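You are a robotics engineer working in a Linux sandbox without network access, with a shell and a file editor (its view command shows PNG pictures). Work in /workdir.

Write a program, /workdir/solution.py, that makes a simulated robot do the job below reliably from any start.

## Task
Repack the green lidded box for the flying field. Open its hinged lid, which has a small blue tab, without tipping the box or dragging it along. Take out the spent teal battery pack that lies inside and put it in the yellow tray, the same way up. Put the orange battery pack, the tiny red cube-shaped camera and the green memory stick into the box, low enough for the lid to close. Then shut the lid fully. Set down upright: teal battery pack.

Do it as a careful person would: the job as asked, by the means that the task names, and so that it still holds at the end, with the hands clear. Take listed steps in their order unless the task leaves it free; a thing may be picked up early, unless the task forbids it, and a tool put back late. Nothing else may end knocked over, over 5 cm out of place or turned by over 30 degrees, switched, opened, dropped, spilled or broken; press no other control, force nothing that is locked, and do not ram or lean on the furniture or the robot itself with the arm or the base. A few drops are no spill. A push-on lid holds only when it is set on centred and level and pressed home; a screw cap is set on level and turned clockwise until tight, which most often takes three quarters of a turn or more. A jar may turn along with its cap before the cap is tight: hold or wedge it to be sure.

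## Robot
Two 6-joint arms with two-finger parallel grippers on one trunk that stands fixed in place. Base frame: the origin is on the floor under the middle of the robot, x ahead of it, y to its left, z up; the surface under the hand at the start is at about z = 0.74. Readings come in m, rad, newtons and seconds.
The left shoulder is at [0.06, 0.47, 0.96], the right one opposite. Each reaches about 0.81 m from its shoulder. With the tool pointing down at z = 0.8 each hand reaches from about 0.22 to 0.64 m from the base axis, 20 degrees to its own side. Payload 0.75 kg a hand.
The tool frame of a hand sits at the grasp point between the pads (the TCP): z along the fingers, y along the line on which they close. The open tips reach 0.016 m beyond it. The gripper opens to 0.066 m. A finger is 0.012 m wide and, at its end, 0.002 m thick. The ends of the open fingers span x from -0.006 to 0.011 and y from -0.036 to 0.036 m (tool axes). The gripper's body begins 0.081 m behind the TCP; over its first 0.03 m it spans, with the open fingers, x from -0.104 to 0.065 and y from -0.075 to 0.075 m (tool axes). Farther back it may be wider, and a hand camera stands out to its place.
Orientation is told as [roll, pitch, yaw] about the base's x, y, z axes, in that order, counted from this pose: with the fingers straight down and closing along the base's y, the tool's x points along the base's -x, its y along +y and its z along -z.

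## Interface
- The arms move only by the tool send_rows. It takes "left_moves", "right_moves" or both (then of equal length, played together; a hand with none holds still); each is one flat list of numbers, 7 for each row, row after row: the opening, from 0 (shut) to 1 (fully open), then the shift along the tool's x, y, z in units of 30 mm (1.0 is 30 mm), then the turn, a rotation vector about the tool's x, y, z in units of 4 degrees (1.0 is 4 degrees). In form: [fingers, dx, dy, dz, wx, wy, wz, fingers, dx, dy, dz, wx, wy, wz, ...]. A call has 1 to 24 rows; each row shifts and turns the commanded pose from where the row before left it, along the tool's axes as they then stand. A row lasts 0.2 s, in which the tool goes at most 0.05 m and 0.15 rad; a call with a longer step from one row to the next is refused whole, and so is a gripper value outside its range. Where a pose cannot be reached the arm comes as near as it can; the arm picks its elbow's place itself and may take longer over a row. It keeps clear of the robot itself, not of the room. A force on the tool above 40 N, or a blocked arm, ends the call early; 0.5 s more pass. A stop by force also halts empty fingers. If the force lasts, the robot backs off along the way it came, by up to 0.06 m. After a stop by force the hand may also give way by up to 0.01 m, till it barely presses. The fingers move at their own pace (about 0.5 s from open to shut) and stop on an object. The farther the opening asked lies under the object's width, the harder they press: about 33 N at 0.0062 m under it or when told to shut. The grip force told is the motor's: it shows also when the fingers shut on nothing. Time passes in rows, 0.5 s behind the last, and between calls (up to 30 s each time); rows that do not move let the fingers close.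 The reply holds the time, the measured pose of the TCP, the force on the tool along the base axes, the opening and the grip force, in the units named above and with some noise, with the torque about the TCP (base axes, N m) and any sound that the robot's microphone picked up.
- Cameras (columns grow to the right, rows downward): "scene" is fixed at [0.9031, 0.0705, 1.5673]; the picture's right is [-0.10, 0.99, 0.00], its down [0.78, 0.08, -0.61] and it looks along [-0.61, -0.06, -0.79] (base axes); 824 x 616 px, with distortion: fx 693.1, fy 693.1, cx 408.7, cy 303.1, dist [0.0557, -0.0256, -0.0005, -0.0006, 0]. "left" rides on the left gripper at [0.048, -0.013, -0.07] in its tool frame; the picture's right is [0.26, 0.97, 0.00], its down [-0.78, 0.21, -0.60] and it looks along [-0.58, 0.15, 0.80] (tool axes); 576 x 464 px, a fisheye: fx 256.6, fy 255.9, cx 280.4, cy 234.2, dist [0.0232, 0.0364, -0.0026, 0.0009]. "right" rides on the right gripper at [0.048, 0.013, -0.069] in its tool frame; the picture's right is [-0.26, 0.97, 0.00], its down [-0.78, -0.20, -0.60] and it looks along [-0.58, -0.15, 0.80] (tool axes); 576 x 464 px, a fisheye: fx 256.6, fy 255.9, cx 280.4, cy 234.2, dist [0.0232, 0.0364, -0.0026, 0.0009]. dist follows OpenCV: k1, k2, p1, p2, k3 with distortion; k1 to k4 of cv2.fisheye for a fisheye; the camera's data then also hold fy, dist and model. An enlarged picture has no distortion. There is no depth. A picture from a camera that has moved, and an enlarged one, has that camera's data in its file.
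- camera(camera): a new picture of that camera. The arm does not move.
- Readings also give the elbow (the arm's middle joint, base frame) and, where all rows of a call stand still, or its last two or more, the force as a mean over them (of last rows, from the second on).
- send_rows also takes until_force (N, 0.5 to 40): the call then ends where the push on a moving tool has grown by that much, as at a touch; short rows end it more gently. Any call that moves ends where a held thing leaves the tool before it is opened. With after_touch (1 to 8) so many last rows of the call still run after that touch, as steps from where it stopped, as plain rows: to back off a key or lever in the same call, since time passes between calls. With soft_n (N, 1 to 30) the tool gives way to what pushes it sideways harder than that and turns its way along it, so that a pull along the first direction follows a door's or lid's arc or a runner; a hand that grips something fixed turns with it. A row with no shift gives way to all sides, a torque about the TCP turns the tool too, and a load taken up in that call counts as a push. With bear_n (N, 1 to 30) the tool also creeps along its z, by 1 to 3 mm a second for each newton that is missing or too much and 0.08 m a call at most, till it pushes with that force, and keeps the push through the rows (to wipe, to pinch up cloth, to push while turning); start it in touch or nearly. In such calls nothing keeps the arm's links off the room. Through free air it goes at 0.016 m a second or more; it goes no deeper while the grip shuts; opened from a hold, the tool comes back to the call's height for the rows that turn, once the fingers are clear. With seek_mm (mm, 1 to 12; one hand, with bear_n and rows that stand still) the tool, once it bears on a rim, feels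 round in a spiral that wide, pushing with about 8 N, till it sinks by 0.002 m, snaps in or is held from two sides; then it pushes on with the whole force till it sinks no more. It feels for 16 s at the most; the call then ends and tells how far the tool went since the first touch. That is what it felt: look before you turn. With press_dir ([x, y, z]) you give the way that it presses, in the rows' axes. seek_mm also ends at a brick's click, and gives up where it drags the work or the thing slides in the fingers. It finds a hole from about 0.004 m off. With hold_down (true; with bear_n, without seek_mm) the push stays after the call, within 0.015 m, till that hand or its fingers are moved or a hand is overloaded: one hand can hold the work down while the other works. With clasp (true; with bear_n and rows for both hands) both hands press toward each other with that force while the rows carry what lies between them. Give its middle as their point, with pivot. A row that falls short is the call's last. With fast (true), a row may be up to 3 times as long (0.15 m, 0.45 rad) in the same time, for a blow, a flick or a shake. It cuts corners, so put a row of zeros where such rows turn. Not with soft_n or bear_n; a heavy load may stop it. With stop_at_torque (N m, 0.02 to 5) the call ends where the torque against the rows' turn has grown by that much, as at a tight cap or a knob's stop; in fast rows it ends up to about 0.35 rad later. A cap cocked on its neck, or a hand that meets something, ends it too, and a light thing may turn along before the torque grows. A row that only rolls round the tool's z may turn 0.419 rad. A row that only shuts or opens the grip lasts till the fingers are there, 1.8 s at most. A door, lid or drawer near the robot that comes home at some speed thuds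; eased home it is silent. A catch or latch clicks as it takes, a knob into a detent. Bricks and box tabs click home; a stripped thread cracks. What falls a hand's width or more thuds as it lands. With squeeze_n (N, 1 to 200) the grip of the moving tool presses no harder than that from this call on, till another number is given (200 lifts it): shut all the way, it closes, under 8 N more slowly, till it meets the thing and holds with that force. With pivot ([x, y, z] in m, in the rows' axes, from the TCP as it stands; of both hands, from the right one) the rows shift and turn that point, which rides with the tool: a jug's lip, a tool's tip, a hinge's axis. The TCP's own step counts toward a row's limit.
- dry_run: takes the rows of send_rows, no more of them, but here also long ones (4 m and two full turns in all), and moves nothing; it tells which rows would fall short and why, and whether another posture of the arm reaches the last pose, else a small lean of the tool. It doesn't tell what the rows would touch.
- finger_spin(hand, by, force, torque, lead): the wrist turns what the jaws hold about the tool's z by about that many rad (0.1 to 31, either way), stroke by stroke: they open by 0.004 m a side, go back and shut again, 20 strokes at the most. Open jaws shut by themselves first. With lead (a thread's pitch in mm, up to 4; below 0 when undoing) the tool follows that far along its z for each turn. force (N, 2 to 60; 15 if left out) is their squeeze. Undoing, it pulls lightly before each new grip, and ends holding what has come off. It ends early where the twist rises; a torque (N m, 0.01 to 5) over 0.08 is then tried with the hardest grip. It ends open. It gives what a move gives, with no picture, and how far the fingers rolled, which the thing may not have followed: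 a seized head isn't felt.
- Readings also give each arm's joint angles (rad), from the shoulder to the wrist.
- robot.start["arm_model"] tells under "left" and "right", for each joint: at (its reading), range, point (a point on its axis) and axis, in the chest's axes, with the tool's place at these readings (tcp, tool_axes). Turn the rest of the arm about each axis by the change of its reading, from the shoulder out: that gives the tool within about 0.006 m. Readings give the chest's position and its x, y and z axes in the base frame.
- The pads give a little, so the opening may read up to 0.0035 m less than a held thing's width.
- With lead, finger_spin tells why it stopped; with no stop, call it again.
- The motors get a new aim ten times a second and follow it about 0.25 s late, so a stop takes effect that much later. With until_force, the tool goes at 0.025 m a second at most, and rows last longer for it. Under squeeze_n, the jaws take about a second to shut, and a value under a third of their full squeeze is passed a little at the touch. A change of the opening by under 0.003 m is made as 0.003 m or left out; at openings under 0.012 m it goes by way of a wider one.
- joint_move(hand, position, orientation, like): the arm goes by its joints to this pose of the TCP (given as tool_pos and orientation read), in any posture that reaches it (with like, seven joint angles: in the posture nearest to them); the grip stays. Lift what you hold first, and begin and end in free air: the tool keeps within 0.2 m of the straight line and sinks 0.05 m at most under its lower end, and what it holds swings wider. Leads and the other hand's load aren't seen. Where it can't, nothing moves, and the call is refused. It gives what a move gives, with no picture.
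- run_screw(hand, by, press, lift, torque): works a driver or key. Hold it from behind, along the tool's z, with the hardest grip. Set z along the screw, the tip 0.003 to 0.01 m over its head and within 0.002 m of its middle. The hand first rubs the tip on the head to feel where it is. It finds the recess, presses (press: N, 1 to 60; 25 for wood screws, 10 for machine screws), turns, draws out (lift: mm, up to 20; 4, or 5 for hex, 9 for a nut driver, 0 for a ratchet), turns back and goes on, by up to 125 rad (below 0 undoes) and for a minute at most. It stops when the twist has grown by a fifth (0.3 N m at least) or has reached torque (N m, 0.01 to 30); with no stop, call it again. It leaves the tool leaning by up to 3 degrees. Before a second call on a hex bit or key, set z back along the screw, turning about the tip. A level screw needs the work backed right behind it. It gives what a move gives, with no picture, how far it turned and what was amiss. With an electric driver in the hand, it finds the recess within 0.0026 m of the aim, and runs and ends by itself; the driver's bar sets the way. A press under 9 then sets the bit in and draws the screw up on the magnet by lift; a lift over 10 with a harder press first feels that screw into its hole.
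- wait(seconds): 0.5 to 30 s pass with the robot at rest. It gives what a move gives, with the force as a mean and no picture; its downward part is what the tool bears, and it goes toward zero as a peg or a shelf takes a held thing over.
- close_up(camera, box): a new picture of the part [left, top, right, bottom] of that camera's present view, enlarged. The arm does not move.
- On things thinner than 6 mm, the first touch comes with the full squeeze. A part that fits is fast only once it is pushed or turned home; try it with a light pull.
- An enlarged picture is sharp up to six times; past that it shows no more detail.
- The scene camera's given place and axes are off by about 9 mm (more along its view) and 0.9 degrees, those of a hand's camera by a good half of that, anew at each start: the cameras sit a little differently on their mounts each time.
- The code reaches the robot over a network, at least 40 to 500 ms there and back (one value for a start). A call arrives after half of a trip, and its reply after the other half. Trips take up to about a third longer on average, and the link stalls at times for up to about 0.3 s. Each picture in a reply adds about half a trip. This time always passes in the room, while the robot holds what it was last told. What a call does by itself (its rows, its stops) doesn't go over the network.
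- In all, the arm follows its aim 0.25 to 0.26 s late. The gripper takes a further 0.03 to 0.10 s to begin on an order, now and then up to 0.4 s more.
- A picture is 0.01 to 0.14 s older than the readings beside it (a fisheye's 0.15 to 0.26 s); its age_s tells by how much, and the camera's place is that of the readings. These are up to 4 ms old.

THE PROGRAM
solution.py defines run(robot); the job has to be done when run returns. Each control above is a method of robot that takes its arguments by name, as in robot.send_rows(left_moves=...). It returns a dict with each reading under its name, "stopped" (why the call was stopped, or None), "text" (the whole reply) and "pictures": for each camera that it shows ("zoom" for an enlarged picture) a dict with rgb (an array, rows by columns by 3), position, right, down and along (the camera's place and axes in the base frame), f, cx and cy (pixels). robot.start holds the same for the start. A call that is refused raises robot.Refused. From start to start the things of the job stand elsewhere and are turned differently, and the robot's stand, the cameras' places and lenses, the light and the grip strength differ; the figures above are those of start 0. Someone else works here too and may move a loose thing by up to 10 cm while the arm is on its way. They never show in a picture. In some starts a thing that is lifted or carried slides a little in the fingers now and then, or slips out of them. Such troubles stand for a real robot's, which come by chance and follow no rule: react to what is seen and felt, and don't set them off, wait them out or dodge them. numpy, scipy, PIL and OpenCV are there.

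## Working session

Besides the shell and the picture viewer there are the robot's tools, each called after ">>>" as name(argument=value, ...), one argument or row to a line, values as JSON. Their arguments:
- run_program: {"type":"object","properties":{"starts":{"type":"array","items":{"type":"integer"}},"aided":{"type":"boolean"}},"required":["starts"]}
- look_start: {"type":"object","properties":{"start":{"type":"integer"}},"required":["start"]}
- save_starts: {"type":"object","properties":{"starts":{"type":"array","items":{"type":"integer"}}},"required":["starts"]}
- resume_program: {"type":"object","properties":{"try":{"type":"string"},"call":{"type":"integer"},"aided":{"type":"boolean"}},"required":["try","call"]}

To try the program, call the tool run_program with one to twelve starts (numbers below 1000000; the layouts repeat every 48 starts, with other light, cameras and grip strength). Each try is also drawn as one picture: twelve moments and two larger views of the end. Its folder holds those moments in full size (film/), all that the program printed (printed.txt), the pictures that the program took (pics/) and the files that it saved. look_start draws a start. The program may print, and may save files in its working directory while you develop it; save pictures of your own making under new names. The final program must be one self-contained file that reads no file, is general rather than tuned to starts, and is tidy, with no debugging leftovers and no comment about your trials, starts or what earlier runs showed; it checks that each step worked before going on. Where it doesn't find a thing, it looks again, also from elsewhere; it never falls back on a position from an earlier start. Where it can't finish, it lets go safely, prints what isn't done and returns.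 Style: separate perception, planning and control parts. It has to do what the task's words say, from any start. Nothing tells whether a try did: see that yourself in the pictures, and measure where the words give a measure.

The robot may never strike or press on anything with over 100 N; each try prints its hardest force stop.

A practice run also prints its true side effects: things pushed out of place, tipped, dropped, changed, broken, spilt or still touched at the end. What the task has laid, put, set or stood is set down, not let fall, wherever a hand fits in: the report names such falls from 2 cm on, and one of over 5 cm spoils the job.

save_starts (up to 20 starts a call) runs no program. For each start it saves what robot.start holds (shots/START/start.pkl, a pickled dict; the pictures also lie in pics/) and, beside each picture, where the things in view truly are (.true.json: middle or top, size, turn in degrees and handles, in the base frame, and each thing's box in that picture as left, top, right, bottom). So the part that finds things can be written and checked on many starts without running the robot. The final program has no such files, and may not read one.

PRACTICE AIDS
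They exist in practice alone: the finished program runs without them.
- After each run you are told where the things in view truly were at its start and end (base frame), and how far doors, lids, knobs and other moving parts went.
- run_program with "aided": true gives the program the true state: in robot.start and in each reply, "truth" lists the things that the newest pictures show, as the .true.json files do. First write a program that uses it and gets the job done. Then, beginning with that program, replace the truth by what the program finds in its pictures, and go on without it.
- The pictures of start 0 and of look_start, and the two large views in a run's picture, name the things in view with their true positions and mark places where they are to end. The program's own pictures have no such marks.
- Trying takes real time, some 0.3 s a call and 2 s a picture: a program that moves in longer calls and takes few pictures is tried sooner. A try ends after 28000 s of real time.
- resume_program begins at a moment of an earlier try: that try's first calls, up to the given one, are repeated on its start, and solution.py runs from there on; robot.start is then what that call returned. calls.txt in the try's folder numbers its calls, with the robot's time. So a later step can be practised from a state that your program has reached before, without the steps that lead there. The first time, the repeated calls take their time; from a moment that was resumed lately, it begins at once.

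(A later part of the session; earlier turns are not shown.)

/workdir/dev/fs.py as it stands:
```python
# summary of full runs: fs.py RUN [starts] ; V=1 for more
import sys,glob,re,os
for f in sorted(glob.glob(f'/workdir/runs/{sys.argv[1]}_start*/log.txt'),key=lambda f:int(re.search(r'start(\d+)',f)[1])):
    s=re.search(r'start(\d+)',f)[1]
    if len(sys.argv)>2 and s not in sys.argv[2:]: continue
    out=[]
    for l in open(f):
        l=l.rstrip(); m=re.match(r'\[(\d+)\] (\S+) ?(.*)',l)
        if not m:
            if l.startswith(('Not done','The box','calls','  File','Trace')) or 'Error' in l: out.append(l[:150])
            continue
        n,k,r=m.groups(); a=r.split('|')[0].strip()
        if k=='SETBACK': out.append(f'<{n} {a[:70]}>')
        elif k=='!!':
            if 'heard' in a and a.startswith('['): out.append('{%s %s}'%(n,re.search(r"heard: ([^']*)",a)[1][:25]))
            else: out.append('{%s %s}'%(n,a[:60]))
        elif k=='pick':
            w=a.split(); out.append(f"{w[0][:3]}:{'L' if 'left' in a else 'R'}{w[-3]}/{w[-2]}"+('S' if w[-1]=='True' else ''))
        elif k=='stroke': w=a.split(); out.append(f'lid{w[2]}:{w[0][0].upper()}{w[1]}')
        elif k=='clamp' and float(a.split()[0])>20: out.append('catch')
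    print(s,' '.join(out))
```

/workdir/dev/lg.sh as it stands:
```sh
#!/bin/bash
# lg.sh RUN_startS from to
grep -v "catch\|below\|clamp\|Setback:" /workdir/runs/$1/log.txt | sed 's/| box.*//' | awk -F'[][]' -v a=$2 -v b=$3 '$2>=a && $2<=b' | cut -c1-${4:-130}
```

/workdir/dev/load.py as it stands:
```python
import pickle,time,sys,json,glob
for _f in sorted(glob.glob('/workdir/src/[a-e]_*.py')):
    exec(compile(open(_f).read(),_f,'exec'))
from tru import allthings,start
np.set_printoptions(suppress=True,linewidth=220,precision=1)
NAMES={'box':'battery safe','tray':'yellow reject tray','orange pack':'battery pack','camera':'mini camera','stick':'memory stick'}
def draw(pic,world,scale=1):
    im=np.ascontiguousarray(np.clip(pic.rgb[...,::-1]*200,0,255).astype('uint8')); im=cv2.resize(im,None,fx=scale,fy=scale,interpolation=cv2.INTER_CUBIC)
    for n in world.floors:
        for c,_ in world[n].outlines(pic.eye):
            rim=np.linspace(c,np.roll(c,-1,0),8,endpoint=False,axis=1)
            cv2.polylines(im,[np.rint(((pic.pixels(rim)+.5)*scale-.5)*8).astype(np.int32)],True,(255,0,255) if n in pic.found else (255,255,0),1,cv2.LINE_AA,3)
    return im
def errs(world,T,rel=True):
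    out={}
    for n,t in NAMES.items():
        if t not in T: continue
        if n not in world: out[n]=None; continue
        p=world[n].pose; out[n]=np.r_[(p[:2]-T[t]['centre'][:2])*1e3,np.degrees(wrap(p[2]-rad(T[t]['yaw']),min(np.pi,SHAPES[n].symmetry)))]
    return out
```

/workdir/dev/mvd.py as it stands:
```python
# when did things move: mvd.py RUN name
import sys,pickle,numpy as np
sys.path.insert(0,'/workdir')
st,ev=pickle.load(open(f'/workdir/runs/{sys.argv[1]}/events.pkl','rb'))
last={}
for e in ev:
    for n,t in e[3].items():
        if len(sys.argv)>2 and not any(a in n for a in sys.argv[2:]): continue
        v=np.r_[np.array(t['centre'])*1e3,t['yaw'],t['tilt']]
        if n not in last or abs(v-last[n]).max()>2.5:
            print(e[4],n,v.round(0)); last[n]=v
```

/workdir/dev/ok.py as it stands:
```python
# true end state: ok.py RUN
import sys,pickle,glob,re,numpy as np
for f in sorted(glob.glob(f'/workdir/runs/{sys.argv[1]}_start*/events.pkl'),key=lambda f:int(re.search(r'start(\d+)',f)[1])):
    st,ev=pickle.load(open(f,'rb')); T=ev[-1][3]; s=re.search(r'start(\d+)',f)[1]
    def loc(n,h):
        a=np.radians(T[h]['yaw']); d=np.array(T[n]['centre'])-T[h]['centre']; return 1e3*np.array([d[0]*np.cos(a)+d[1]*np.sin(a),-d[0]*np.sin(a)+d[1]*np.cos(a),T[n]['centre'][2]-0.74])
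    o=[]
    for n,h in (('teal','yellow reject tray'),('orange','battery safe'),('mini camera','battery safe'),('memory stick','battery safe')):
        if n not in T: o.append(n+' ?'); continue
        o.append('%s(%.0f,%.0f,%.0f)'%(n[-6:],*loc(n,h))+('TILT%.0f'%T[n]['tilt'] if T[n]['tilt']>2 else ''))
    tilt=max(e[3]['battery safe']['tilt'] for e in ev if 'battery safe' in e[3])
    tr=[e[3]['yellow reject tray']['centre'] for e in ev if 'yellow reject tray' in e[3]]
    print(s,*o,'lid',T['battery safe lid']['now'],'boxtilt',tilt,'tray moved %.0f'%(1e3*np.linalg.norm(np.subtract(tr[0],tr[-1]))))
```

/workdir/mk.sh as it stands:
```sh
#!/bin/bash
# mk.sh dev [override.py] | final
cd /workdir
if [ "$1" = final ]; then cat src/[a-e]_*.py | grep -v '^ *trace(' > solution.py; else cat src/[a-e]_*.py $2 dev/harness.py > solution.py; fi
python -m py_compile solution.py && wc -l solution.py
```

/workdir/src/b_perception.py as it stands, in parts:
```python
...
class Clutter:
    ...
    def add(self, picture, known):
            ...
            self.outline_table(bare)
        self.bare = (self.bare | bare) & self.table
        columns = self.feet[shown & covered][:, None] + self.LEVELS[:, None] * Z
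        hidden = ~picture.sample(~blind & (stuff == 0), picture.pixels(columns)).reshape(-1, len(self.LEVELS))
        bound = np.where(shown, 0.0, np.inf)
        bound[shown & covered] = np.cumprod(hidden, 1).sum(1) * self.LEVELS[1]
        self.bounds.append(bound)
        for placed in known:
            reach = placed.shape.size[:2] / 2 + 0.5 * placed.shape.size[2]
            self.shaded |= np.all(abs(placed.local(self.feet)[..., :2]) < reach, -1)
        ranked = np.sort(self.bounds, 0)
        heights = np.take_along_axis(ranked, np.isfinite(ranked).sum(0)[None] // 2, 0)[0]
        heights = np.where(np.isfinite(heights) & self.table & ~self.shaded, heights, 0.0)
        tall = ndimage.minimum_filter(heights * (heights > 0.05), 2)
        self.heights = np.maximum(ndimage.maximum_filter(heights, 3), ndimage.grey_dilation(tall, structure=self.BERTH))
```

```bash
cd /workdir/dev; export OMP_NUM_THREADS=1; cat cm.py | head -40; python cm.py 039_start7:171,177; cp ../v/a.png ../v/b.png; python rp.py 039_start7/ 177 | tail -1; python - <<'EOF'
import cv2,numpy as np
a=cv2.imread('/workdir/v/a.png');b=cv2.imread('/workdir/v/b.png'); b=cv2.resize(b,(int(b.shape[1]*464/b.shape[0]),464))
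cv2.imwrite('/workdir/v/a.png',np.hstack([a,b]))
EOF
```

```text
# clutter maps: cm.py RUN_startS:call,call ...
import io,contextlib
from rp import *
ims=[]
for arg in sys.argv[1:]:
    run,calls=arg.split(':'); calls=[int(c) for c in calls.split(',')]
    st,ev=pickle.load(open(f'/workdir/runs/{run}/events.pkl','rb')); T=ev[0][3]; T={**ev[-1][3],**T}
    class Stop(Exception): pass
    def hook(w,n,a,k,c):
        while calls and c>calls[0]:
            h=w.clutter.heights; im=cv2.applyColorMap((np.clip(h/0.12,0,1)*255).astype('uint8'),cv2.COLORMAP_VIRIDIS); im[w.clutter.bare&(h==0)]=(70,70,70); im=cv2.resize(im,None,fx=2,fy=2,interpolation=0)
            px=lambda p:tuple(((np.array(p[:2])-Clutter.LOW)/Clutter.CELL*2).astype(int)[::-1])
            for nm,t in T.items():
                if nm not in NM.values() and 'lid' not in nm: cv2.circle(im,px(t['centre']),int(max(t['size'][:2])/2/Clutter.CELL*2),(0,0,255),1)
            for nm in w.floors:
                x,y=w[nm].shape.size[:2]/2; cv2.polylines(im,[np.array([px(w[nm].point([a*x,b*y,0])) for a,b in((-1,-1),(1,-1),(1,1),(-1,1))])],True,(0,255,0))
            cv2.putText(im,f'{run} {calls.pop(0)}',(4,14),0,0.45,(255,255,255)); ims.append(im)
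        if not calls: raise Stop
    try:
        with contextlib.redirect_stdout(io.StringIO()): replay(run+'/',[],quiet=True,hook=hook)
    except Stop: pass
while len(ims)%3: ims.append(0*ims[0])
cv2.imwrite('/workdir/v/a.png',np.vstack([np.hstack(ims[i:i+3]) for i in range(0,len(ims),3)]))
039_start7/ 177 right  sti(-4,3,0)
```

View /workdir/v/a.png

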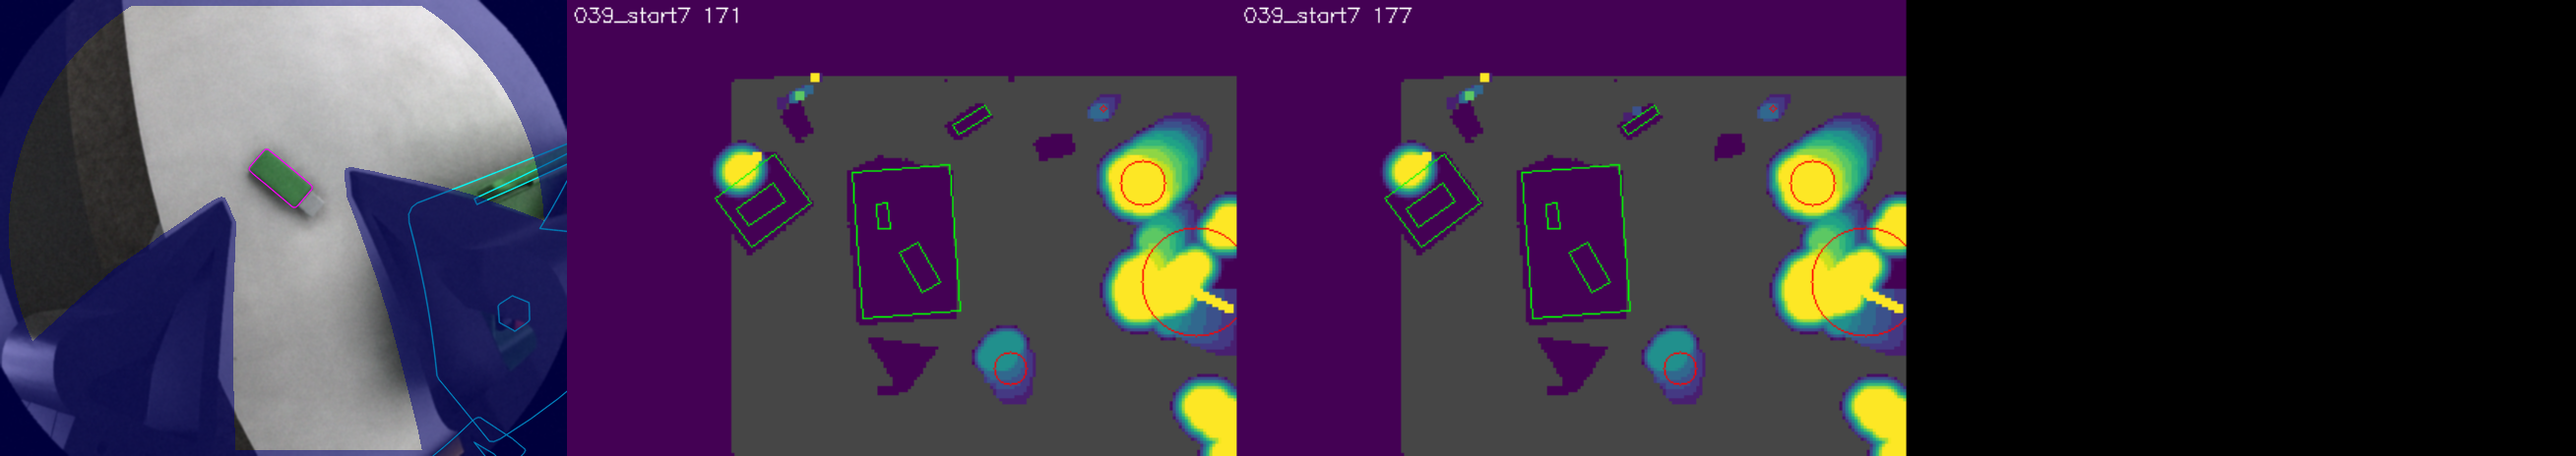

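```bash
cd /workdir; sed -i 's/reach = placed.shape.size\[:2\] \/ 2 + 0.5 \* placed.shape.size\[2\]/reach = placed.shape.size[:2] \/ 2 + max(0.5 * placed.shape.size[2], 0.013)/' src/b_perception.py; grep -n "reach = placed" src/b_perception.py; ./mk.sh dev
```

```text
694:            reach = placed.shape.size[:2] / 2 + max(0.5 * placed.shape.size[2], 0.013)
2165 solution.py
```

>>> run_program(
  starts=[3,21,22,23,24,25,26,27,28,29,30,31],
  aided=true,
)

```text
start 3: the program ran to its end; ended at 257 s after 141 calls; force stops 0; side effects: none; picture: runs/041_start3/film.png
truly, at the start (base frame, m): battery safe lid middle [0.38, -0.051, 0.813], turned to -0.0 degrees (shut 0.0, open 115.0); yellow reject tray middle [0.27, -0.253, 0.75], turned -78.0 degrees; battery pack middle [0.216, -0.082, 0.759], turned 100.0 degrees; battery safe middle [0.38, -0.05, 0.775], turned 0.0 degrees; mini camera middle [0.202, 0.103, 0.749], turned -180.0 degrees; memory stick middle [0.25, 0.068, 0.744], turned -15.0 degrees; capacitor middle [0.229, 0.282, 0.751], turned 45.0 degrees; paper cup middle [0.351, 0.345, 0.786], turned 133.0 degrees
truly, at the end (base frame, m): battery safe lid middle [0.371, 0.066, 0.888], turned to 107.2 degrees (shut 0.0, open 115.0); battery pack middle [0.27, -0.25, 0.766], turned -77.0 degrees; yellow reject tray middle [0.27, -0.253, 0.75], turned -78.0 degrees; battery pack middle [0.216, -0.082, 0.759], turned 100.0 degrees; battery safe middle [0.376, -0.042, 0.775], turned 3.0 degrees; mini camera middle [0.202, 0.103, 0.749], turned -180.0 degrees; memory stick middle [0.29, 0.119, 0.744], turned 121.0 degrees; paper cup middle [0.351, 0.345, 0.786], turned 133.0 degrees; half-built quadcopter middle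 [0.513, 0.434, 0.758], turned 63.0 degrees; capacitor middle [0.229, 0.282, 0.751], turned 45.0 degrees; speed controller middle [0.394, 0.568, 0.743], turned 31.0 degrees; power lead middle [0.289, 0.612, 0.744], turned -82.0 degrees
truly, parts that move: battery safe lid turns from 0 (shut) to 115 (open) degrees: -0 at the start, -0 to 107.2 on the way, 107.2 at the end

start 21: the program ran to its end; ended at 523 s after 264 calls; force stops 0; side effects: none; picture: runs/041_start21/film.png
truly, at the start (base frame, m): battery safe lid middle [0.519, -0.051, 0.813], turned to -0.0 degrees (shut 0.0, open 115.0); yellow reject tray middle [0.297, -0.287, 0.75], turned -89.0 degrees; battery pack middle [0.325, -0.124, 0.759], turned 39.0 degrees; battery safe middle [0.519, -0.05, 0.775], turned 0.0 degrees; mini camera middle [0.331, 0.183, 0.749], turned 110.0 degrees; memory stick middle [0.356, 0.017, 0.744], turned 22.0 degrees; capacitor middle [0.279, 0.282, 0.751], turned 45.0 degrees
truly, at the end (base frame, m): battery safe lid middle [0.516, -0.045, 0.813], turned to -0.0 degrees (shut 0.0, open 115.0); battery pack middle [0.299, -0.281, 0.766], turned -91.0 degrees; yellow reject tray middle [0.297, -0.287, 0.75], turned -89.0 degrees; battery pack middle [0.576, -0.024, 0.763], turned 33.0 degrees; battery safe middle [0.516, -0.044, 0.775], turned 2.0 degrees; mini camera middle [0.448, -0.062, 0.753], turned 92.0 degrees; memory stick middle [0.517, -0.005, 0.748], turned 47.0 degrees; paper cup middle [0.401, 0.345, 0.786], turned 133.0 degrees; capacitor middle [0.337, 0.403, 0.751], turned 96.0 degrees; capacitor middle [0.278, 0.285, 0.751], turned 44.0 degrees; half-built quadcopter middle [0.563, 0.434, 0.758], turned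 63.0 degrees; speed controller middle [0.444, 0.568, 0.743], turned 31.0 degrees; power lead middle [0.339, 0.612, 0.744], turned -82.0 degrees
truly, parts that move: battery safe lid turns from 0 (shut) to 115 (open) degrees: -0 at the start, -0 to 105.1 on the way, -0 at the end

start 22: the program ran to its end; ended at 512 s after 260 calls; force stops 0; side effects: none; picture: runs/041_start22/film.png
truly, at the start (base frame, m): battery safe lid middle [0.51, 0.018, 0.813], turned to -0.0 degrees (shut 0.0, open 115.0); yellow reject tray middle [0.343, -0.25, 0.75], turned -79.0 degrees; battery pack middle [0.288, -0.003, 0.759], turned -129.0 degrees; battery safe middle [0.51, 0.019, 0.775], turned 0.0 degrees; mini camera middle [0.315, 0.279, 0.749], turned -180.0 degrees; memory stick middle [0.36, 0.106, 0.744], turned -79.0 degrees; capacitor middle [0.329, 0.232, 0.751], turned 45.0 degrees; paper cup middle [0.451, 0.295, 0.786], turned 133.0 degrees; capacitor middle [0.387, 0.353, 0.751], turned 96.0 degrees
truly, at the end (base frame, m): battery safe lid middle [0.503, 0.026, 0.813], turned to -0.0 degrees (shut 0.0, open 115.0); battery pack middle [0.345, -0.246, 0.766], turned -81.0 degrees; yellow reject tray middle [0.344, -0.25, 0.75], turned -79.0 degrees; battery pack middle [0.532, 0.014, 0.763], turned -12.0 degrees; battery safe middle [0.503, 0.027, 0.775], turned 3.0 degrees; mini camera middle [0.465, 0.008, 0.753], turned 96.0 degrees; memory stick middle [0.435, 0.043, 0.748], turned 3.0 degrees; paper cup middle [0.451, 0.295, 0.786], turned 133.0 degrees; capacitor middle [0.387, 0.353, 0.751], turned 96.0 degrees; capacitor middle [0.329, 0.232, 0.751], turned 45.0 degrees; half-built quadcopter middle [0.613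, 0.384, 0.758], turned 63.0 degrees
truly, parts that move: battery safe lid turns from 0 (shut) to 115 (open) degrees: -0 at the start, -0 to 105.7 on the way, -0 at the end

start 23: the program ran to its end; ended at 567 s after 240 calls; force stops 0; side effects: none; picture: runs/041_start23/film.png
truly, at the start (base frame, m): battery safe lid middle [0.567, -0.001, 0.813], turned to -0.0 degrees (shut 0.0, open 115.0); yellow reject tray middle [0.492, -0.225, 0.75], turned -118.0 degrees; battery pack middle [0.278, -0.151, 0.759], turned 122.0 degrees; battery safe middle [0.567, 0.0, 0.775], turned 0.0 degrees; mini camera middle [0.365, 0.267, 0.749], turned 106.0 degrees; memory stick middle [0.312, 0.035, 0.744], turned -43.0 degrees; capacitor middle [0.279, 0.332, 0.751], turned 45.0 degrees; paper cup middle [0.401, 0.395, 0.786], turned 133.0 degrees
truly, at the end (base frame, m): battery safe lid middle [0.565, 0.007, 0.813], turned to -0.0 degrees (shut 0.0, open 115.0); battery pack middle [0.492, -0.225, 0.766], turned 62.0 degrees; yellow reject tray middle [0.492, -0.225, 0.75], turned -117.0 degrees; battery pack middle [0.574, 0.044, 0.763], turned 31.0 degrees; battery safe middle [0.565, 0.008, 0.775], turned 2.0 degrees; mini camera middle [0.536, -0.011, 0.753], turned -90.0 degrees; paper cup middle [0.401, 0.395, 0.786], turned 133.0 degrees; capacitor middle [0.279, 0.332, 0.751], turned 45.0 degrees; half-built quadcopter middle [0.563, 0.484, 0.758], turned 63.0 degrees
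truly, parts that move: battery safe lid turns from 0 (shut) to 115 (open) degrees: -0 at the start, -0 to 105.6 on the way, -0 at the end

start 24: the program ran to its end; ended at 326 s after 181 calls; force stops 0; side effects: none; picture: runs/041_start24/film.png
truly, at the start (base frame, m): battery safe lid middle [0.581, -0.101, 0.813], turned to -0.0 degrees (shut 0.0, open 115.0); yellow reject tray middle [0.355, -0.307, 0.75], turned -87.0 degrees; battery pack middle [0.405, -0.176, 0.759], turned 55.0 degrees; battery safe middle [0.581, -0.1, 0.775], turned 0.0 degrees; mini camera middle [0.32, 0.155, 0.749], turned 174.0 degrees; memory stick middle [0.517, 0.009, 0.744], turned 6.0 degrees; capacitor middle [0.229, 0.232, 0.751], turned 45.0 degrees; paper cup middle [0.351, 0.295, 0.786], turned 133.0 degrees; capacitor middle [0.287, 0.353, 0.751], turned 96.0 degrees
truly, at the end (base frame, m): battery safe lid middle [0.572, 0.013, 0.888], turned to 106.4 degrees (shut 0.0, open 115.0); battery pack middle [0.354, -0.304, 0.766], turned -93.0 degrees; yellow reject tray middle [0.355, -0.307, 0.75], turned -87.0 degrees; battery pack middle [0.619, -0.076, 0.763], turned 14.0 degrees; battery safe middle [0.577, -0.094, 0.775], turned 3.0 degrees; mini camera middle [0.533, -0.057, 0.753], turned 165.0 degrees; memory stick middle [0.517, 0.009, 0.744], turned 6.0 degrees; paper cup middle [0.351, 0.295, 0.786], turned 133.0 degrees; capacitor middle [0.287, 0.353, 0.751], turned 96.0 degrees; half-built quadcopter middle [0.513, 0.384, 0.758], turned 63.0 degrees; capacitor middle [0.229, 0.232, 0.751], turned 45.0 degrees; power lead middle [0.534, 0.6, 0.744], turned -26.0 degrees
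truly, parts that move: battery safe lid turns from 0 (shut) to 115 (open) degrees: -0 at the start, -0 to 106.4 on the way, 106.4 at the end

start 25: the program ran to its end; ended at 397 s after 181 calls; force stops 0; side effects: none; picture: runs/041_start25/film.png
truly, at the start (base frame, m): battery safe lid middle [0.596, -0.051, 0.813], turned to -0.0 degrees (shut 0.0, open 115.0); yellow reject tray middle [0.539, -0.274, 0.75], turned 159.0 degrees; battery pack middle [0.443, -0.15, 0.759], turned 93.0 degrees; battery safe middle [0.596, -0.05, 0.775], turned 0.0 degrees; mini camera middle [0.282, 0.137, 0.749], turned -161.0 degrees; memory stick middle [0.294, -0.07, 0.744], turned 20.0 degrees; capacitor middle [0.279, 0.282, 0.751], turned 45.0 degrees; paper cup middle [0.401, 0.345, 0.786], turned 133.0 degrees
truly, at the end (base frame, m): battery safe lid middle [0.596, 0.057, 0.889], turned to 105.4 degrees (shut 0.0, open 115.0); battery pack middle [0.538, -0.274, 0.766], turned -24.0 degrees; yellow reject tray middle [0.539, -0.274, 0.75], turned 159.0 degrees; battery pack middle [0.614, -0.048, 0.763], turned 12.0 degrees; battery safe middle [0.598, -0.048, 0.775], turned 1.0 degrees; mini camera middle [0.541, -0.045, 0.753], turned -173.0 degrees; memory stick middle [0.294, -0.07, 0.744], turned 20.0 degrees; paper cup middle [0.401, 0.345, 0.786], turned 133.0 degrees; capacitor middle [0.279, 0.282, 0.751], turned 45.0 degrees; half-built quadcopter middle [0.563, 0.434, 0.758], turned 63.0 degrees
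truly, parts that move: battery safe lid turns from 0 (shut) to 115 (open) degrees: -0 at the start, -0 to 105.4 on the way, 105.4 at the end

start 26: the program ran to its end; ended at 617 s after 328 calls; force stops 0; side effects: none; picture: runs/041_start26/film.png
truly, at the start (base frame, m): battery safe lid middle [0.523, -0.051, 0.813], turned to -0.0 degrees (shut 0.0, open 115.0); yellow reject tray middle [0.421, -0.253, 0.75], turned 67.0 degrees; battery pack middle [0.272, -0.052, 0.759], turned -161.0 degrees; battery safe middle [0.523, -0.05, 0.775], turned 0.0 degrees; mini camera middle [0.24, 0.212, 0.749], turned -112.0 degrees; memory stick middle [0.452, 0.074, 0.744], turned 116.0 degrees; capacitor middle [0.279, 0.282, 0.751], turned 45.0 degrees; paper cup middle [0.401, 0.345, 0.786], turned 133.0 degrees
truly, at the end (base frame, m): battery safe lid middle [0.519, -0.046, 0.813], turned to -0.0 degrees (shut 0.0, open 115.0); battery pack middle [0.422, -0.254, 0.766], turned 76.0 degrees; yellow reject tray middle [0.423, -0.251, 0.75], turned 67.0 degrees; battery safe middle [0.519, -0.045, 0.775], turned 2.0 degrees; memory stick middle [0.46, -0.016, 0.748], turned -90.0 degrees; paper cup middle [0.401, 0.345, 0.786], turned 133.0 degrees; capacitor middle [0.279, 0.282, 0.751], turned 45.0 degrees; half-built quadcopter middle [0.563, 0.434, 0.758], turned 63.0 degrees; speed controller middle [0.444, 0.568, 0.743], turned 31.0 degrees; power lead middle [0.339, 0.612, 0.744], turned -82.0 degrees
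truly, parts that move: battery safe lid turns from 0 (shut) to 115 (open) degrees: -0 at the start, -0 to 105.5 on the way, -0 at the end

start 27: the program ran to its end; ended at 574 s after 239 calls; force stops 0; side effects: none; picture: runs/041_start27/film.png
truly, at the start (base frame, m): battery safe lid middle [0.547, -0.001, 0.813], turned to -0.0 degrees (shut 0.0, open 115.0); yellow reject tray middle [0.459, -0.235, 0.75], turned 3.0 degrees; battery pack middle [0.366, 0.046, 0.759], turned -95.0 degrees; battery safe middle [0.547, 0.0, 0.775], turned 0.0 degrees; mini camera middle [0.232, 0.226, 0.749], turned 170.0 degrees; memory stick middle [0.271, 0.078, 0.744], turned -170.0 degrees; capacitor middle [0.279, 0.332, 0.751], turned 45.0 degrees
truly, at the end (base frame, m): battery safe lid middle [0.542, 0.005, 0.813], turned to -0.0 degrees (shut 0.0, open 115.0); battery pack middle [0.464, -0.231, 0.766], turned -12.0 degrees; yellow reject tray middle [0.46, -0.234, 0.75], turned 3.0 degrees; battery pack middle [0.566, 0.025, 0.763], turned -140.0 degrees; battery safe middle [0.542, 0.006, 0.775], turned 4.0 degrees; mini camera middle [0.512, -0.036, 0.753], turned -89.0 degrees; paper cup middle [0.401, 0.395, 0.786], turned 133.0 degrees; capacitor middle [0.337, 0.453, 0.751], turned 96.0 degrees; capacitor middle [0.279, 0.332, 0.751], turned 45.0 degrees; half-built quadcopter middle [0.563, 0.484, 0.758], turned 63.0 degrees
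truly, parts that move: battery safe lid turns from 0 (shut) to 115 (open) degrees: -0 at the start, -0 to 104.7 on the way, -0 at the end

start 28: the program ran to its end; ended at 335 s after 173 calls; force stops 0; side effects: camera was dropped, not set down; mini camera was let fall 17 cm into its place; picture: runs/041_start28/film.png
truly, at the start (base frame, m): battery safe lid middle [0.593, -0.101, 0.813], turned to -0.0 degrees (shut 0.0, open 115.0); yellow reject tray middle [0.528, -0.304, 0.75], turned 152.0 degrees; battery pack middle [0.3, -0.068, 0.759], turned -165.0 degrees; battery safe middle [0.593, -0.1, 0.775], turned 0.0 degrees; mini camera middle [0.284, 0.098, 0.749], turned -72.0 degrees; memory stick middle [0.301, 0.014, 0.744], turned 158.0 degrees; capacitor middle [0.229, 0.232, 0.751], turned 45.0 degrees; paper cup middle [0.351, 0.295, 0.786], turned 133.0 degrees; capacitor middle [0.287, 0.353, 0.751], turned 96.0 degrees
truly, at the end (base frame, m): battery safe lid middle [0.588, 0.007, 0.889], turned to 104.6 degrees (shut 0.0, open 115.0); battery pack middle [0.529, -0.302, 0.766], turned -31.0 degrees; yellow reject tray middle [0.528, -0.304, 0.75], turned 152.0 degrees; battery pack middle [0.632, -0.095, 0.763], turned -163.0 degrees; battery safe middle [0.593, -0.097, 0.775], turned 3.0 degrees; mini camera middle [0.451, -0.087, 0.749], turned -125.0 degrees; memory stick middle [0.301, 0.014, 0.744], turned 158.0 degrees; paper cup middle [0.351, 0.295, 0.786], turned 133.0 degrees; capacitor middle [0.287, 0.353, 0.751], turned 96.0 degrees; half-built quadcopter middle [0.513, 0.384, 0.758], turned 63.0 degrees; speed controller middle [0.394, 0.518, 0.743], turned 31.0 degrees; capacitor middle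 [0.229, 0.232, 0.751], turned 45.0 degrees; power lead middle [0.534, 0.6, 0.744], turned -26.0 degrees
truly, parts that move: battery safe lid turns from 0 (shut) to 115 (open) degrees: -0 at the start, -0 to 104.6 on the way, 104.6 at the end

start 29: the program ran to its end; ended at 620 s after 283 calls; force stops 0; side effects: none; picture: runs/041_start29/film.png
truly, at the start (base frame, m): battery safe lid middle [0.51, -0.051, 0.813], turned to -0.0 degrees (shut 0.0, open 115.0); yellow reject tray middle [0.452, -0.21, 0.75], turned -162.0 degrees; battery pack middle [0.336, -0.084, 0.759], turned -107.0 degrees; battery safe middle [0.51, -0.05, 0.775], turned 0.0 degrees; mini camera middle [0.413, 0.092, 0.749], turned -81.0 degrees; memory stick middle [0.328, 0.034, 0.744], turned -167.0 degrees; capacitor middle [0.329, 0.232, 0.751], turned 45.0 degrees; paper cup middle [0.451, 0.295, 0.786], turned 133.0 degrees; capacitor middle [0.387, 0.353, 0.751], turned 96.0 degrees
truly, at the end (base frame, m): battery safe lid middle [0.508, -0.042, 0.813], turned to -0.0 degrees (shut 0.0, open 115.0); battery pack middle [0.452, -0.211, 0.766], turned 100.0 degrees; yellow reject tray middle [0.453, -0.209, 0.75], turned -162.0 degrees; battery safe middle [0.508, -0.041, 0.775], turned 3.0 degrees; mini camera middle [0.45, -0.043, 0.753], turned -177.0 degrees; memory stick middle [0.495, -0.002, 0.748], turned 63.0 degrees; paper cup middle [0.451, 0.295, 0.786], turned 133.0 degrees; capacitor middle [0.387, 0.353, 0.751], turned 96.0 degrees; capacitor middle [0.329, 0.232, 0.751], turned 45.0 degrees; power lead middle [0.389, 0.562, 0.744], turned -82.0 degrees; speed controller middle [0.494, 0.518, 0.743], turned 31.0 degrees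; half-built quadcopter middle [0.613, 0.384, 0.758], turned 63.0 degrees
truly, parts that move: battery safe lid turns from 0 (shut) to 115 (open) degrees: -0 at the start, -0 to 105.7 on the way, -0 at the end

start 30: the program ran to its end; ended at 537 s after 274 calls; force stops 0; side effects: none; picture: runs/041_start30/film.png
truly, at the start (base frame, m): battery safe lid middle [0.51, 0.045, 0.813], turned to -0.0 degrees (shut 0.0, open 115.0); yellow reject tray middle [0.446, -0.205, 0.75], turned -84.0 degrees; battery pack middle [0.325, 0.024, 0.759], turned 179.0 degrees; battery safe middle [0.51, 0.046, 0.775], turned 0.0 degrees; mini camera middle [0.288, 0.272, 0.749], turned 44.0 degrees; memory stick middle [0.318, 0.194, 0.744], turned 83.0 degrees; capacitor middle [0.329, 0.282, 0.751], turned 45.0 degrees; paper cup middle [0.451, 0.345, 0.786], turned 133.0 degrees; capacitor middle [0.387, 0.403, 0.751], turned 96.0 degrees
truly, at the end (base frame, m): battery safe lid middle [0.505, 0.053, 0.813], turned to -0.0 degrees (shut 0.0, open 115.0); battery pack middle [0.446, -0.204, 0.766], turned -114.0 degrees; yellow reject tray middle [0.446, -0.205, 0.75], turned -84.0 degrees; battery pack middle [0.55, 0.056, 0.763], turned -179.0 degrees; battery safe middle [0.505, 0.054, 0.775], turned 1.0 degrees; mini camera middle [0.484, 0.074, 0.753], turned 98.0 degrees; memory stick middle [0.473, 0.021, 0.748], turned 151.0 degrees; paper cup middle [0.451, 0.345, 0.786], turned 133.0 degrees; capacitor middle [0.387, 0.403, 0.751], turned 96.0 degrees; capacitor middle [0.329, 0.282, 0.751], turned 45.0 degrees; power lead middle [0.389, 0.612, 0.744], turned -82.0 degrees; half-built quadcopter middle [0.613, 0.434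, 0.758], turned 63.0 degrees
truly, parts that move: battery safe lid turns from 0 (shut) to 115 (open) degrees: -0 at the start, -0 to 106 on the way, -0 at the end

start 31: the program ran to its end; ended at 474 s after 255 calls; force stops 0; side effects: none; picture: runs/041_start31/film.png
truly, at the start (base frame, m): battery safe lid middle [0.548, -0.101, 0.813], turned to -0.0 degrees (shut 0.0, open 115.0); yellow reject tray middle [0.317, -0.295, 0.75], turned -132.0 degrees; battery pack middle [0.294, -0.045, 0.759], turned -78.0 degrees; battery safe middle [0.548, -0.1, 0.775], turned 0.0 degrees; mini camera middle [0.393, -0.05, 0.749], turned 134.0 degrees; memory stick middle [0.376, -0.156, 0.744], turned 76.0 degrees; capacitor middle [0.329, 0.232, 0.751], turned 45.0 degrees; paper cup middle [0.451, 0.295, 0.786], turned 133.0 degrees
truly, at the end (base frame, m): battery safe lid middle [0.545, -0.095, 0.813], turned to -0.0 degrees (shut 0.0, open 115.0); battery pack middle [0.323, -0.288, 0.766], turned -118.0 degrees; yellow reject tray middle [0.317, -0.295, 0.75], turned -132.0 degrees; battery pack middle [0.605, -0.07, 0.763], turned -146.0 degrees; battery safe middle [0.545, -0.094, 0.775], turned 3.0 degrees; mini camera middle [0.477, -0.116, 0.753], turned 93.0 degrees; memory stick middle [0.532, -0.075, 0.748], turned 63.0 degrees; paper cup middle [0.451, 0.295, 0.786], turned 133.0 degrees; capacitor middle [0.387, 0.353, 0.751], turned 96.0 degrees; capacitor middle [0.329, 0.232, 0.751], turned 45.0 degrees; half-built quadcopter middle [0.613, 0.384, 0.758], turned 63.0 degrees
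truly, parts that move: battery safe lid turns from 0 (shut) to 115 (open) degrees: -0 at the start, -0 to 105.5 on the way, -0 at the end
```

```bash
cd /workdir; export OMP_NUM_THREADS=1; python dev/fs.py 041 | sed -E 's/(<[0-9]+ no way to move it> ?){3,}/<no way xN> /g; s/(<[0-9]+ no place for the [a-z ]+> ?){3,}/<no place xN> /g' | cut -c1-600; python dev/ok.py 041
```

```text
3 sti:L3.9/15.6S catch lid58:R3.4 lid105:R1.5 tea:R0.1/0.2 <no way xN> Not done: putting the orange pack in the box; putting the camera in the box; putting the stick in the box; checking the contents; shutting the lid calls 141 real 466 sim 256.4 box [-4.  8.  0.] y3 t0 lid 107.2
21 catch lid58:R2.0 lid105:R1.5 tea:R1.5/1.7 ora:R2.3/7.4 cam:L0.0/5.1S <147 the camera does not lie as planned> cam:L1.6/6.2S cam:R0.4/4.2 sti:R0.8/2.0 lid58:L1.0 lid0:L3.9 {255 click} The box is repacked and shut. calls 264 real 822 sim 522.7 box [-3.  6.  0.] y2 t0 lid -0.0
22 catch lid58:R2.4 lid105:R2.8 tea:R6.2/6.4 ora:L0.9/11.3 cam:L51.8/58.4 sti:L3.6/11.6 {193 stopped in row 15 (left hand): the held thing left the tool;} <193 the left arm was stopped> sti:L1.4/8.1 lid58:L0.5 lid0:L1.8 {249 click} The box is repacked and shut. calls 260 real 803 sim 511.5 box [-7.  6.  0.] y3 t0 lid -0.0
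23 catch lid58:R5.7 lid105:R3.1 tea:R7.8/8.5 ora:R1.0/14.2 cam:L0.6/14.4 sti:R1.1/12.3 lid58:L0.7 lid0:L3.1 {229 click} The box is repacked and shut. calls 240 real 874 sim 565.7 box [-2.  7.  0.] y2 t0 lid -0.0
24 catch lid58:R2.7 lid105:R1.7 tea:R2.0/2.2 ora:R1.9/9.5 cam:R2.2/6.8 sti:L14.4/20.1S <178 the stick does not lie as planned> <no way xN> Not done: putting the stick in the box; checking the contents; shutting the lid calls 181 real 537 sim 326.0 box [-4.  5.  0.] y3 t0 lid 106.4
25 catch lid58:R5.3 lid105:R2.9 tea:R6.8/6.9 ora:R2.4/12.5 cam:R1.3/10.6 <no way xN> Not done: putting the stick in the box; checking the contents; shutting the lid calls 181 real 669 sim 396.8 box [2. 3. 0.] y1 t0 lid 105.4
26 catch lid58:R2.2 lid105:R1.8 tea:R1.5/2.1 <89 the teal pack is not where it was> tea:R1.5/2.1 ora:R1.7/8.7 cam:L0.3/5.4S <156 the camera does not lie as planned> cam:L0.0/4.9S cam:R0.5/5.1 <202 the fingers missed the camera> cam:R0.4/4.7 sti:L2.3/6.9S sti:R0.9/4.6 lid58:L0.8 lid0:L4.5 {319 click} The box is repacked and shut. calls 328 real 951 sim 616.9 box [-4.  7.  0.] y2 t0 lid -0.0
27 catch lid58:R4.4 lid105:R3.1 tea:R5.0/5.3 ora:R2.3/10.4 <113 the orange pack does not lie as planned> ora:R7.6/15.2 cam:L1.5/14.3 sti:R4.1/11.9 lid58:L0.8 lid0:L2.7 {228 click} The box is repacked and shut. calls 239 real 879 sim 572.7 box [-5.  7.  0.] y4 t0 lid -0.0
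28 catch lid58:R4.9 lid105:R1.5 tea:R2.1/2.2 ora:R0.7/8.6 cam:R1.5/7.6 <154 the camera does not lie as planned> cam:R5.3/9.7 {165 stopped in row 19 (right hand): the held thing left the tool} <165 the right arm was stopped> <no way xN> Not done: putting the camera in the box; putting the stick in the box; checking the contents; shutting the lid calls 173 real 555 sim 335.0 box [0. 4. 0.] y3 t0 lid 104.6
29 sti:L18.1/30.3S catch lid58:R2.8 lid105:R1.6 tea:R1.4/3.7 ora:R2.0/7.7 cam:L1.8/7.2S cam:R0.1/4.3 sti:R0.6/2.5 lid58:L0.9 lid0:L3.2 {274 click} The box is repacked and shut. calls 283 real 980 sim 619.3 box [-2.  9.  0.] y3 t0 lid -0.0
30 catch lid58:R3.8 lid105:R4.2 tea:L1.1/2.1S tea:R0.0/0.3 ora:L1.1/5.8 cam:L0.5/5.3 sti:L0.4/2.3 lid58:L0.5 lid0:L1.4 {263 click} The box is repacked and shut. calls 274 real 835 sim 536.9 box [-5.  7.  0.] y1 t0 lid -0.0
31 catch lid58:R2.1 lid105:R1.4 tea:R1.2/1.9 ora:R1.0/5.7 <121 the orange pack is not where it was> ora:R1.0/5.7 cam:R0.8/4.5 <164 the fingers missed the camera> cam:R0.3/3.6 sti:R0.1/1.5 lid58:L1.5 lid0:R3.5 {247 click} The box is repacked and shut. calls 255 real 763 sim 474.4 box [-3.  6.  0.] y3 t0 lid -0.0
3 teal(-3,1,26) orange(-162,-32,19) camera(-166,154,9)  stick(-77,165,4) lid 107.2 boxtilt 1 tray moved 0
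21 teal(-6,2,26) orange(61,18,23) camera(-69,-16,13)  stick(2,39,8) lid -0.0 boxtilt 1 tray moved 0
22 teal(-4,2,26) orange(28,-14,23) camera(-39,-17,13)  stick(-67,20,8)TILT180 lid -0.0 boxtilt 1 tray moved 1
23 teal(-0,0,26) orange(10,36,23) camera(-30,-18,13)  stick(-62,14,8) lid -0.0 boxtilt 1 tray moved 0
24 teal(-3,-1,26) orange(43,16,23) camera(-42,39,13)  stick(-55,106,4) lid 106.4 boxtilt 1 tray moved 0
25 teal(1,0,26) orange(16,-0,23) camera(-57,4,13)  stick(-304,-17,4) lid 105.4 boxtilt 1 tray moved 0
26 teal(-3,-0,26) orange(58,16,23) camera(-80,-17,13)  stick(-58,31,8) lid -0.0 boxtilt 1 tray moved 3
27 teal(4,3,26) orange(25,17,23) camera(-33,-40,13)  stick(-49,17,8) lid -0.0 boxtilt 1 tray moved 1
28 teal(0,-2,26) orange(39,-0,23) camera(-141,17,9)  stick(-286,126,4) lid 104.6 boxtilt 1 tray moved 0
29 teal(2,2,26) orange(61,20,23) camera(-58,1,13)  stick(-11,40,8) lid -0.0 boxtilt 1 tray moved 1
30 teal(-1,0,26) orange(45,1,23) camera(-21,20,13)  stick(-33,-32,8) lid -0.0 boxtilt 1 tray moved 0
31 teal(-9,-0,26) orange(61,21,23) camera(-69,-18,13)  stick(-12,20,8) lid -0.0 boxtilt 1 tray moved 0
```

```bash
cd /workdir/dev; export OMP_NUM_THREADS=1; ./lg.sh 041_start28 140 173 170 | head -40; python mvd.py 041_start28 "mini camera"; python rp.py 041_start28/ $(./lg.sh 041_start28 145 170 | grep " see " | sed 's/\[\([0-9]*\)\].*/\1/' | head -6) | tail -6
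```

```text
[143] see right  box(5,-5,-1)lid105.1/104.6 ora(5,-6,-1)
[143] pick camera right [180  20 -16   0   0   0] 1.5 7.6 False 
[147] see right  sti(11,-4,-0) cam(6,-2,-0)
[154] see right  sti(11,-5,0) cam(6,-0,-1)
[154] SETBACK the camera does not lie as planned  
[154] pick camera right [  0   0 -24 -12   0   0] 5.3 9.7 False 
[157] see right  cam(4,-0,-2)
[161] see right  cam(3,0,-2)
[162] down [ 0.1 -0.5  0.9] 
[163] shut 19.2 [0.1 3.  4. ] 
[164] placing 4.3 0.744 
[165] !! stopped in row 19 (right hand): the held thing left the tool; the commanded pose is now the measured one ['heard: thud'] [0. 2. 1.] [-1. -0.  1.] box [0. 4. 0.] 
[165] SETBACK the right arm was stopped  
[168] see scene  box(5,-5,-1)lid105.0/104.6 tra(2,-5,-0) ora(4,-5,-0) tea(-1,-9,-1) sti(11,-4,-0)
[171] see left  box(4,-5,-1)lid105.0/104.6 tra(1,-5,-0) tea(1,-8,0) sti(10,-3,-0) cam(4,-3,-175)
[171] SETBACK no way to move it  
[171] SETBACK no way to move it  
[171] SETBACK no way to move it  
[171] SETBACK no way to move it  
[171] SETBACK no way to move it  
[171] SETBACK no way to move it  
[171] SETBACK no way to move it  
[173] see scene  box(4,-5,-1)lid104.9/104.6 tra(2,-4,-0) ora(4,-5,-0) tea(-0,-9,-0) sti(11,-4,-0)
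0 mini camera [284.  98. 749. -72.   0.]
154 mini camera [242. 129. 749. -76.   0.]
163 mini camera [243. 136. 752. -89.  16.]
165 mini camera [ 451.  -87.  749. -125.    0.]
041_start28/ 147 right  sti(6,1,-0) cam(1,3,-0)
041_start28/ 154 right  sti(6,0,0) cam(1,5,-1)
041_start28/ 157 right  cam(-1,5,-2)
041_start28/ 161 right  cam(-1,5,-2)
041_start28/ 168 scene  box(5,-5,-1)lid105.0/104.6 tra(-3,0,-0) ora(-1,-0,-0) tea(-5,-4,-1) sti(6,1,-0)
```

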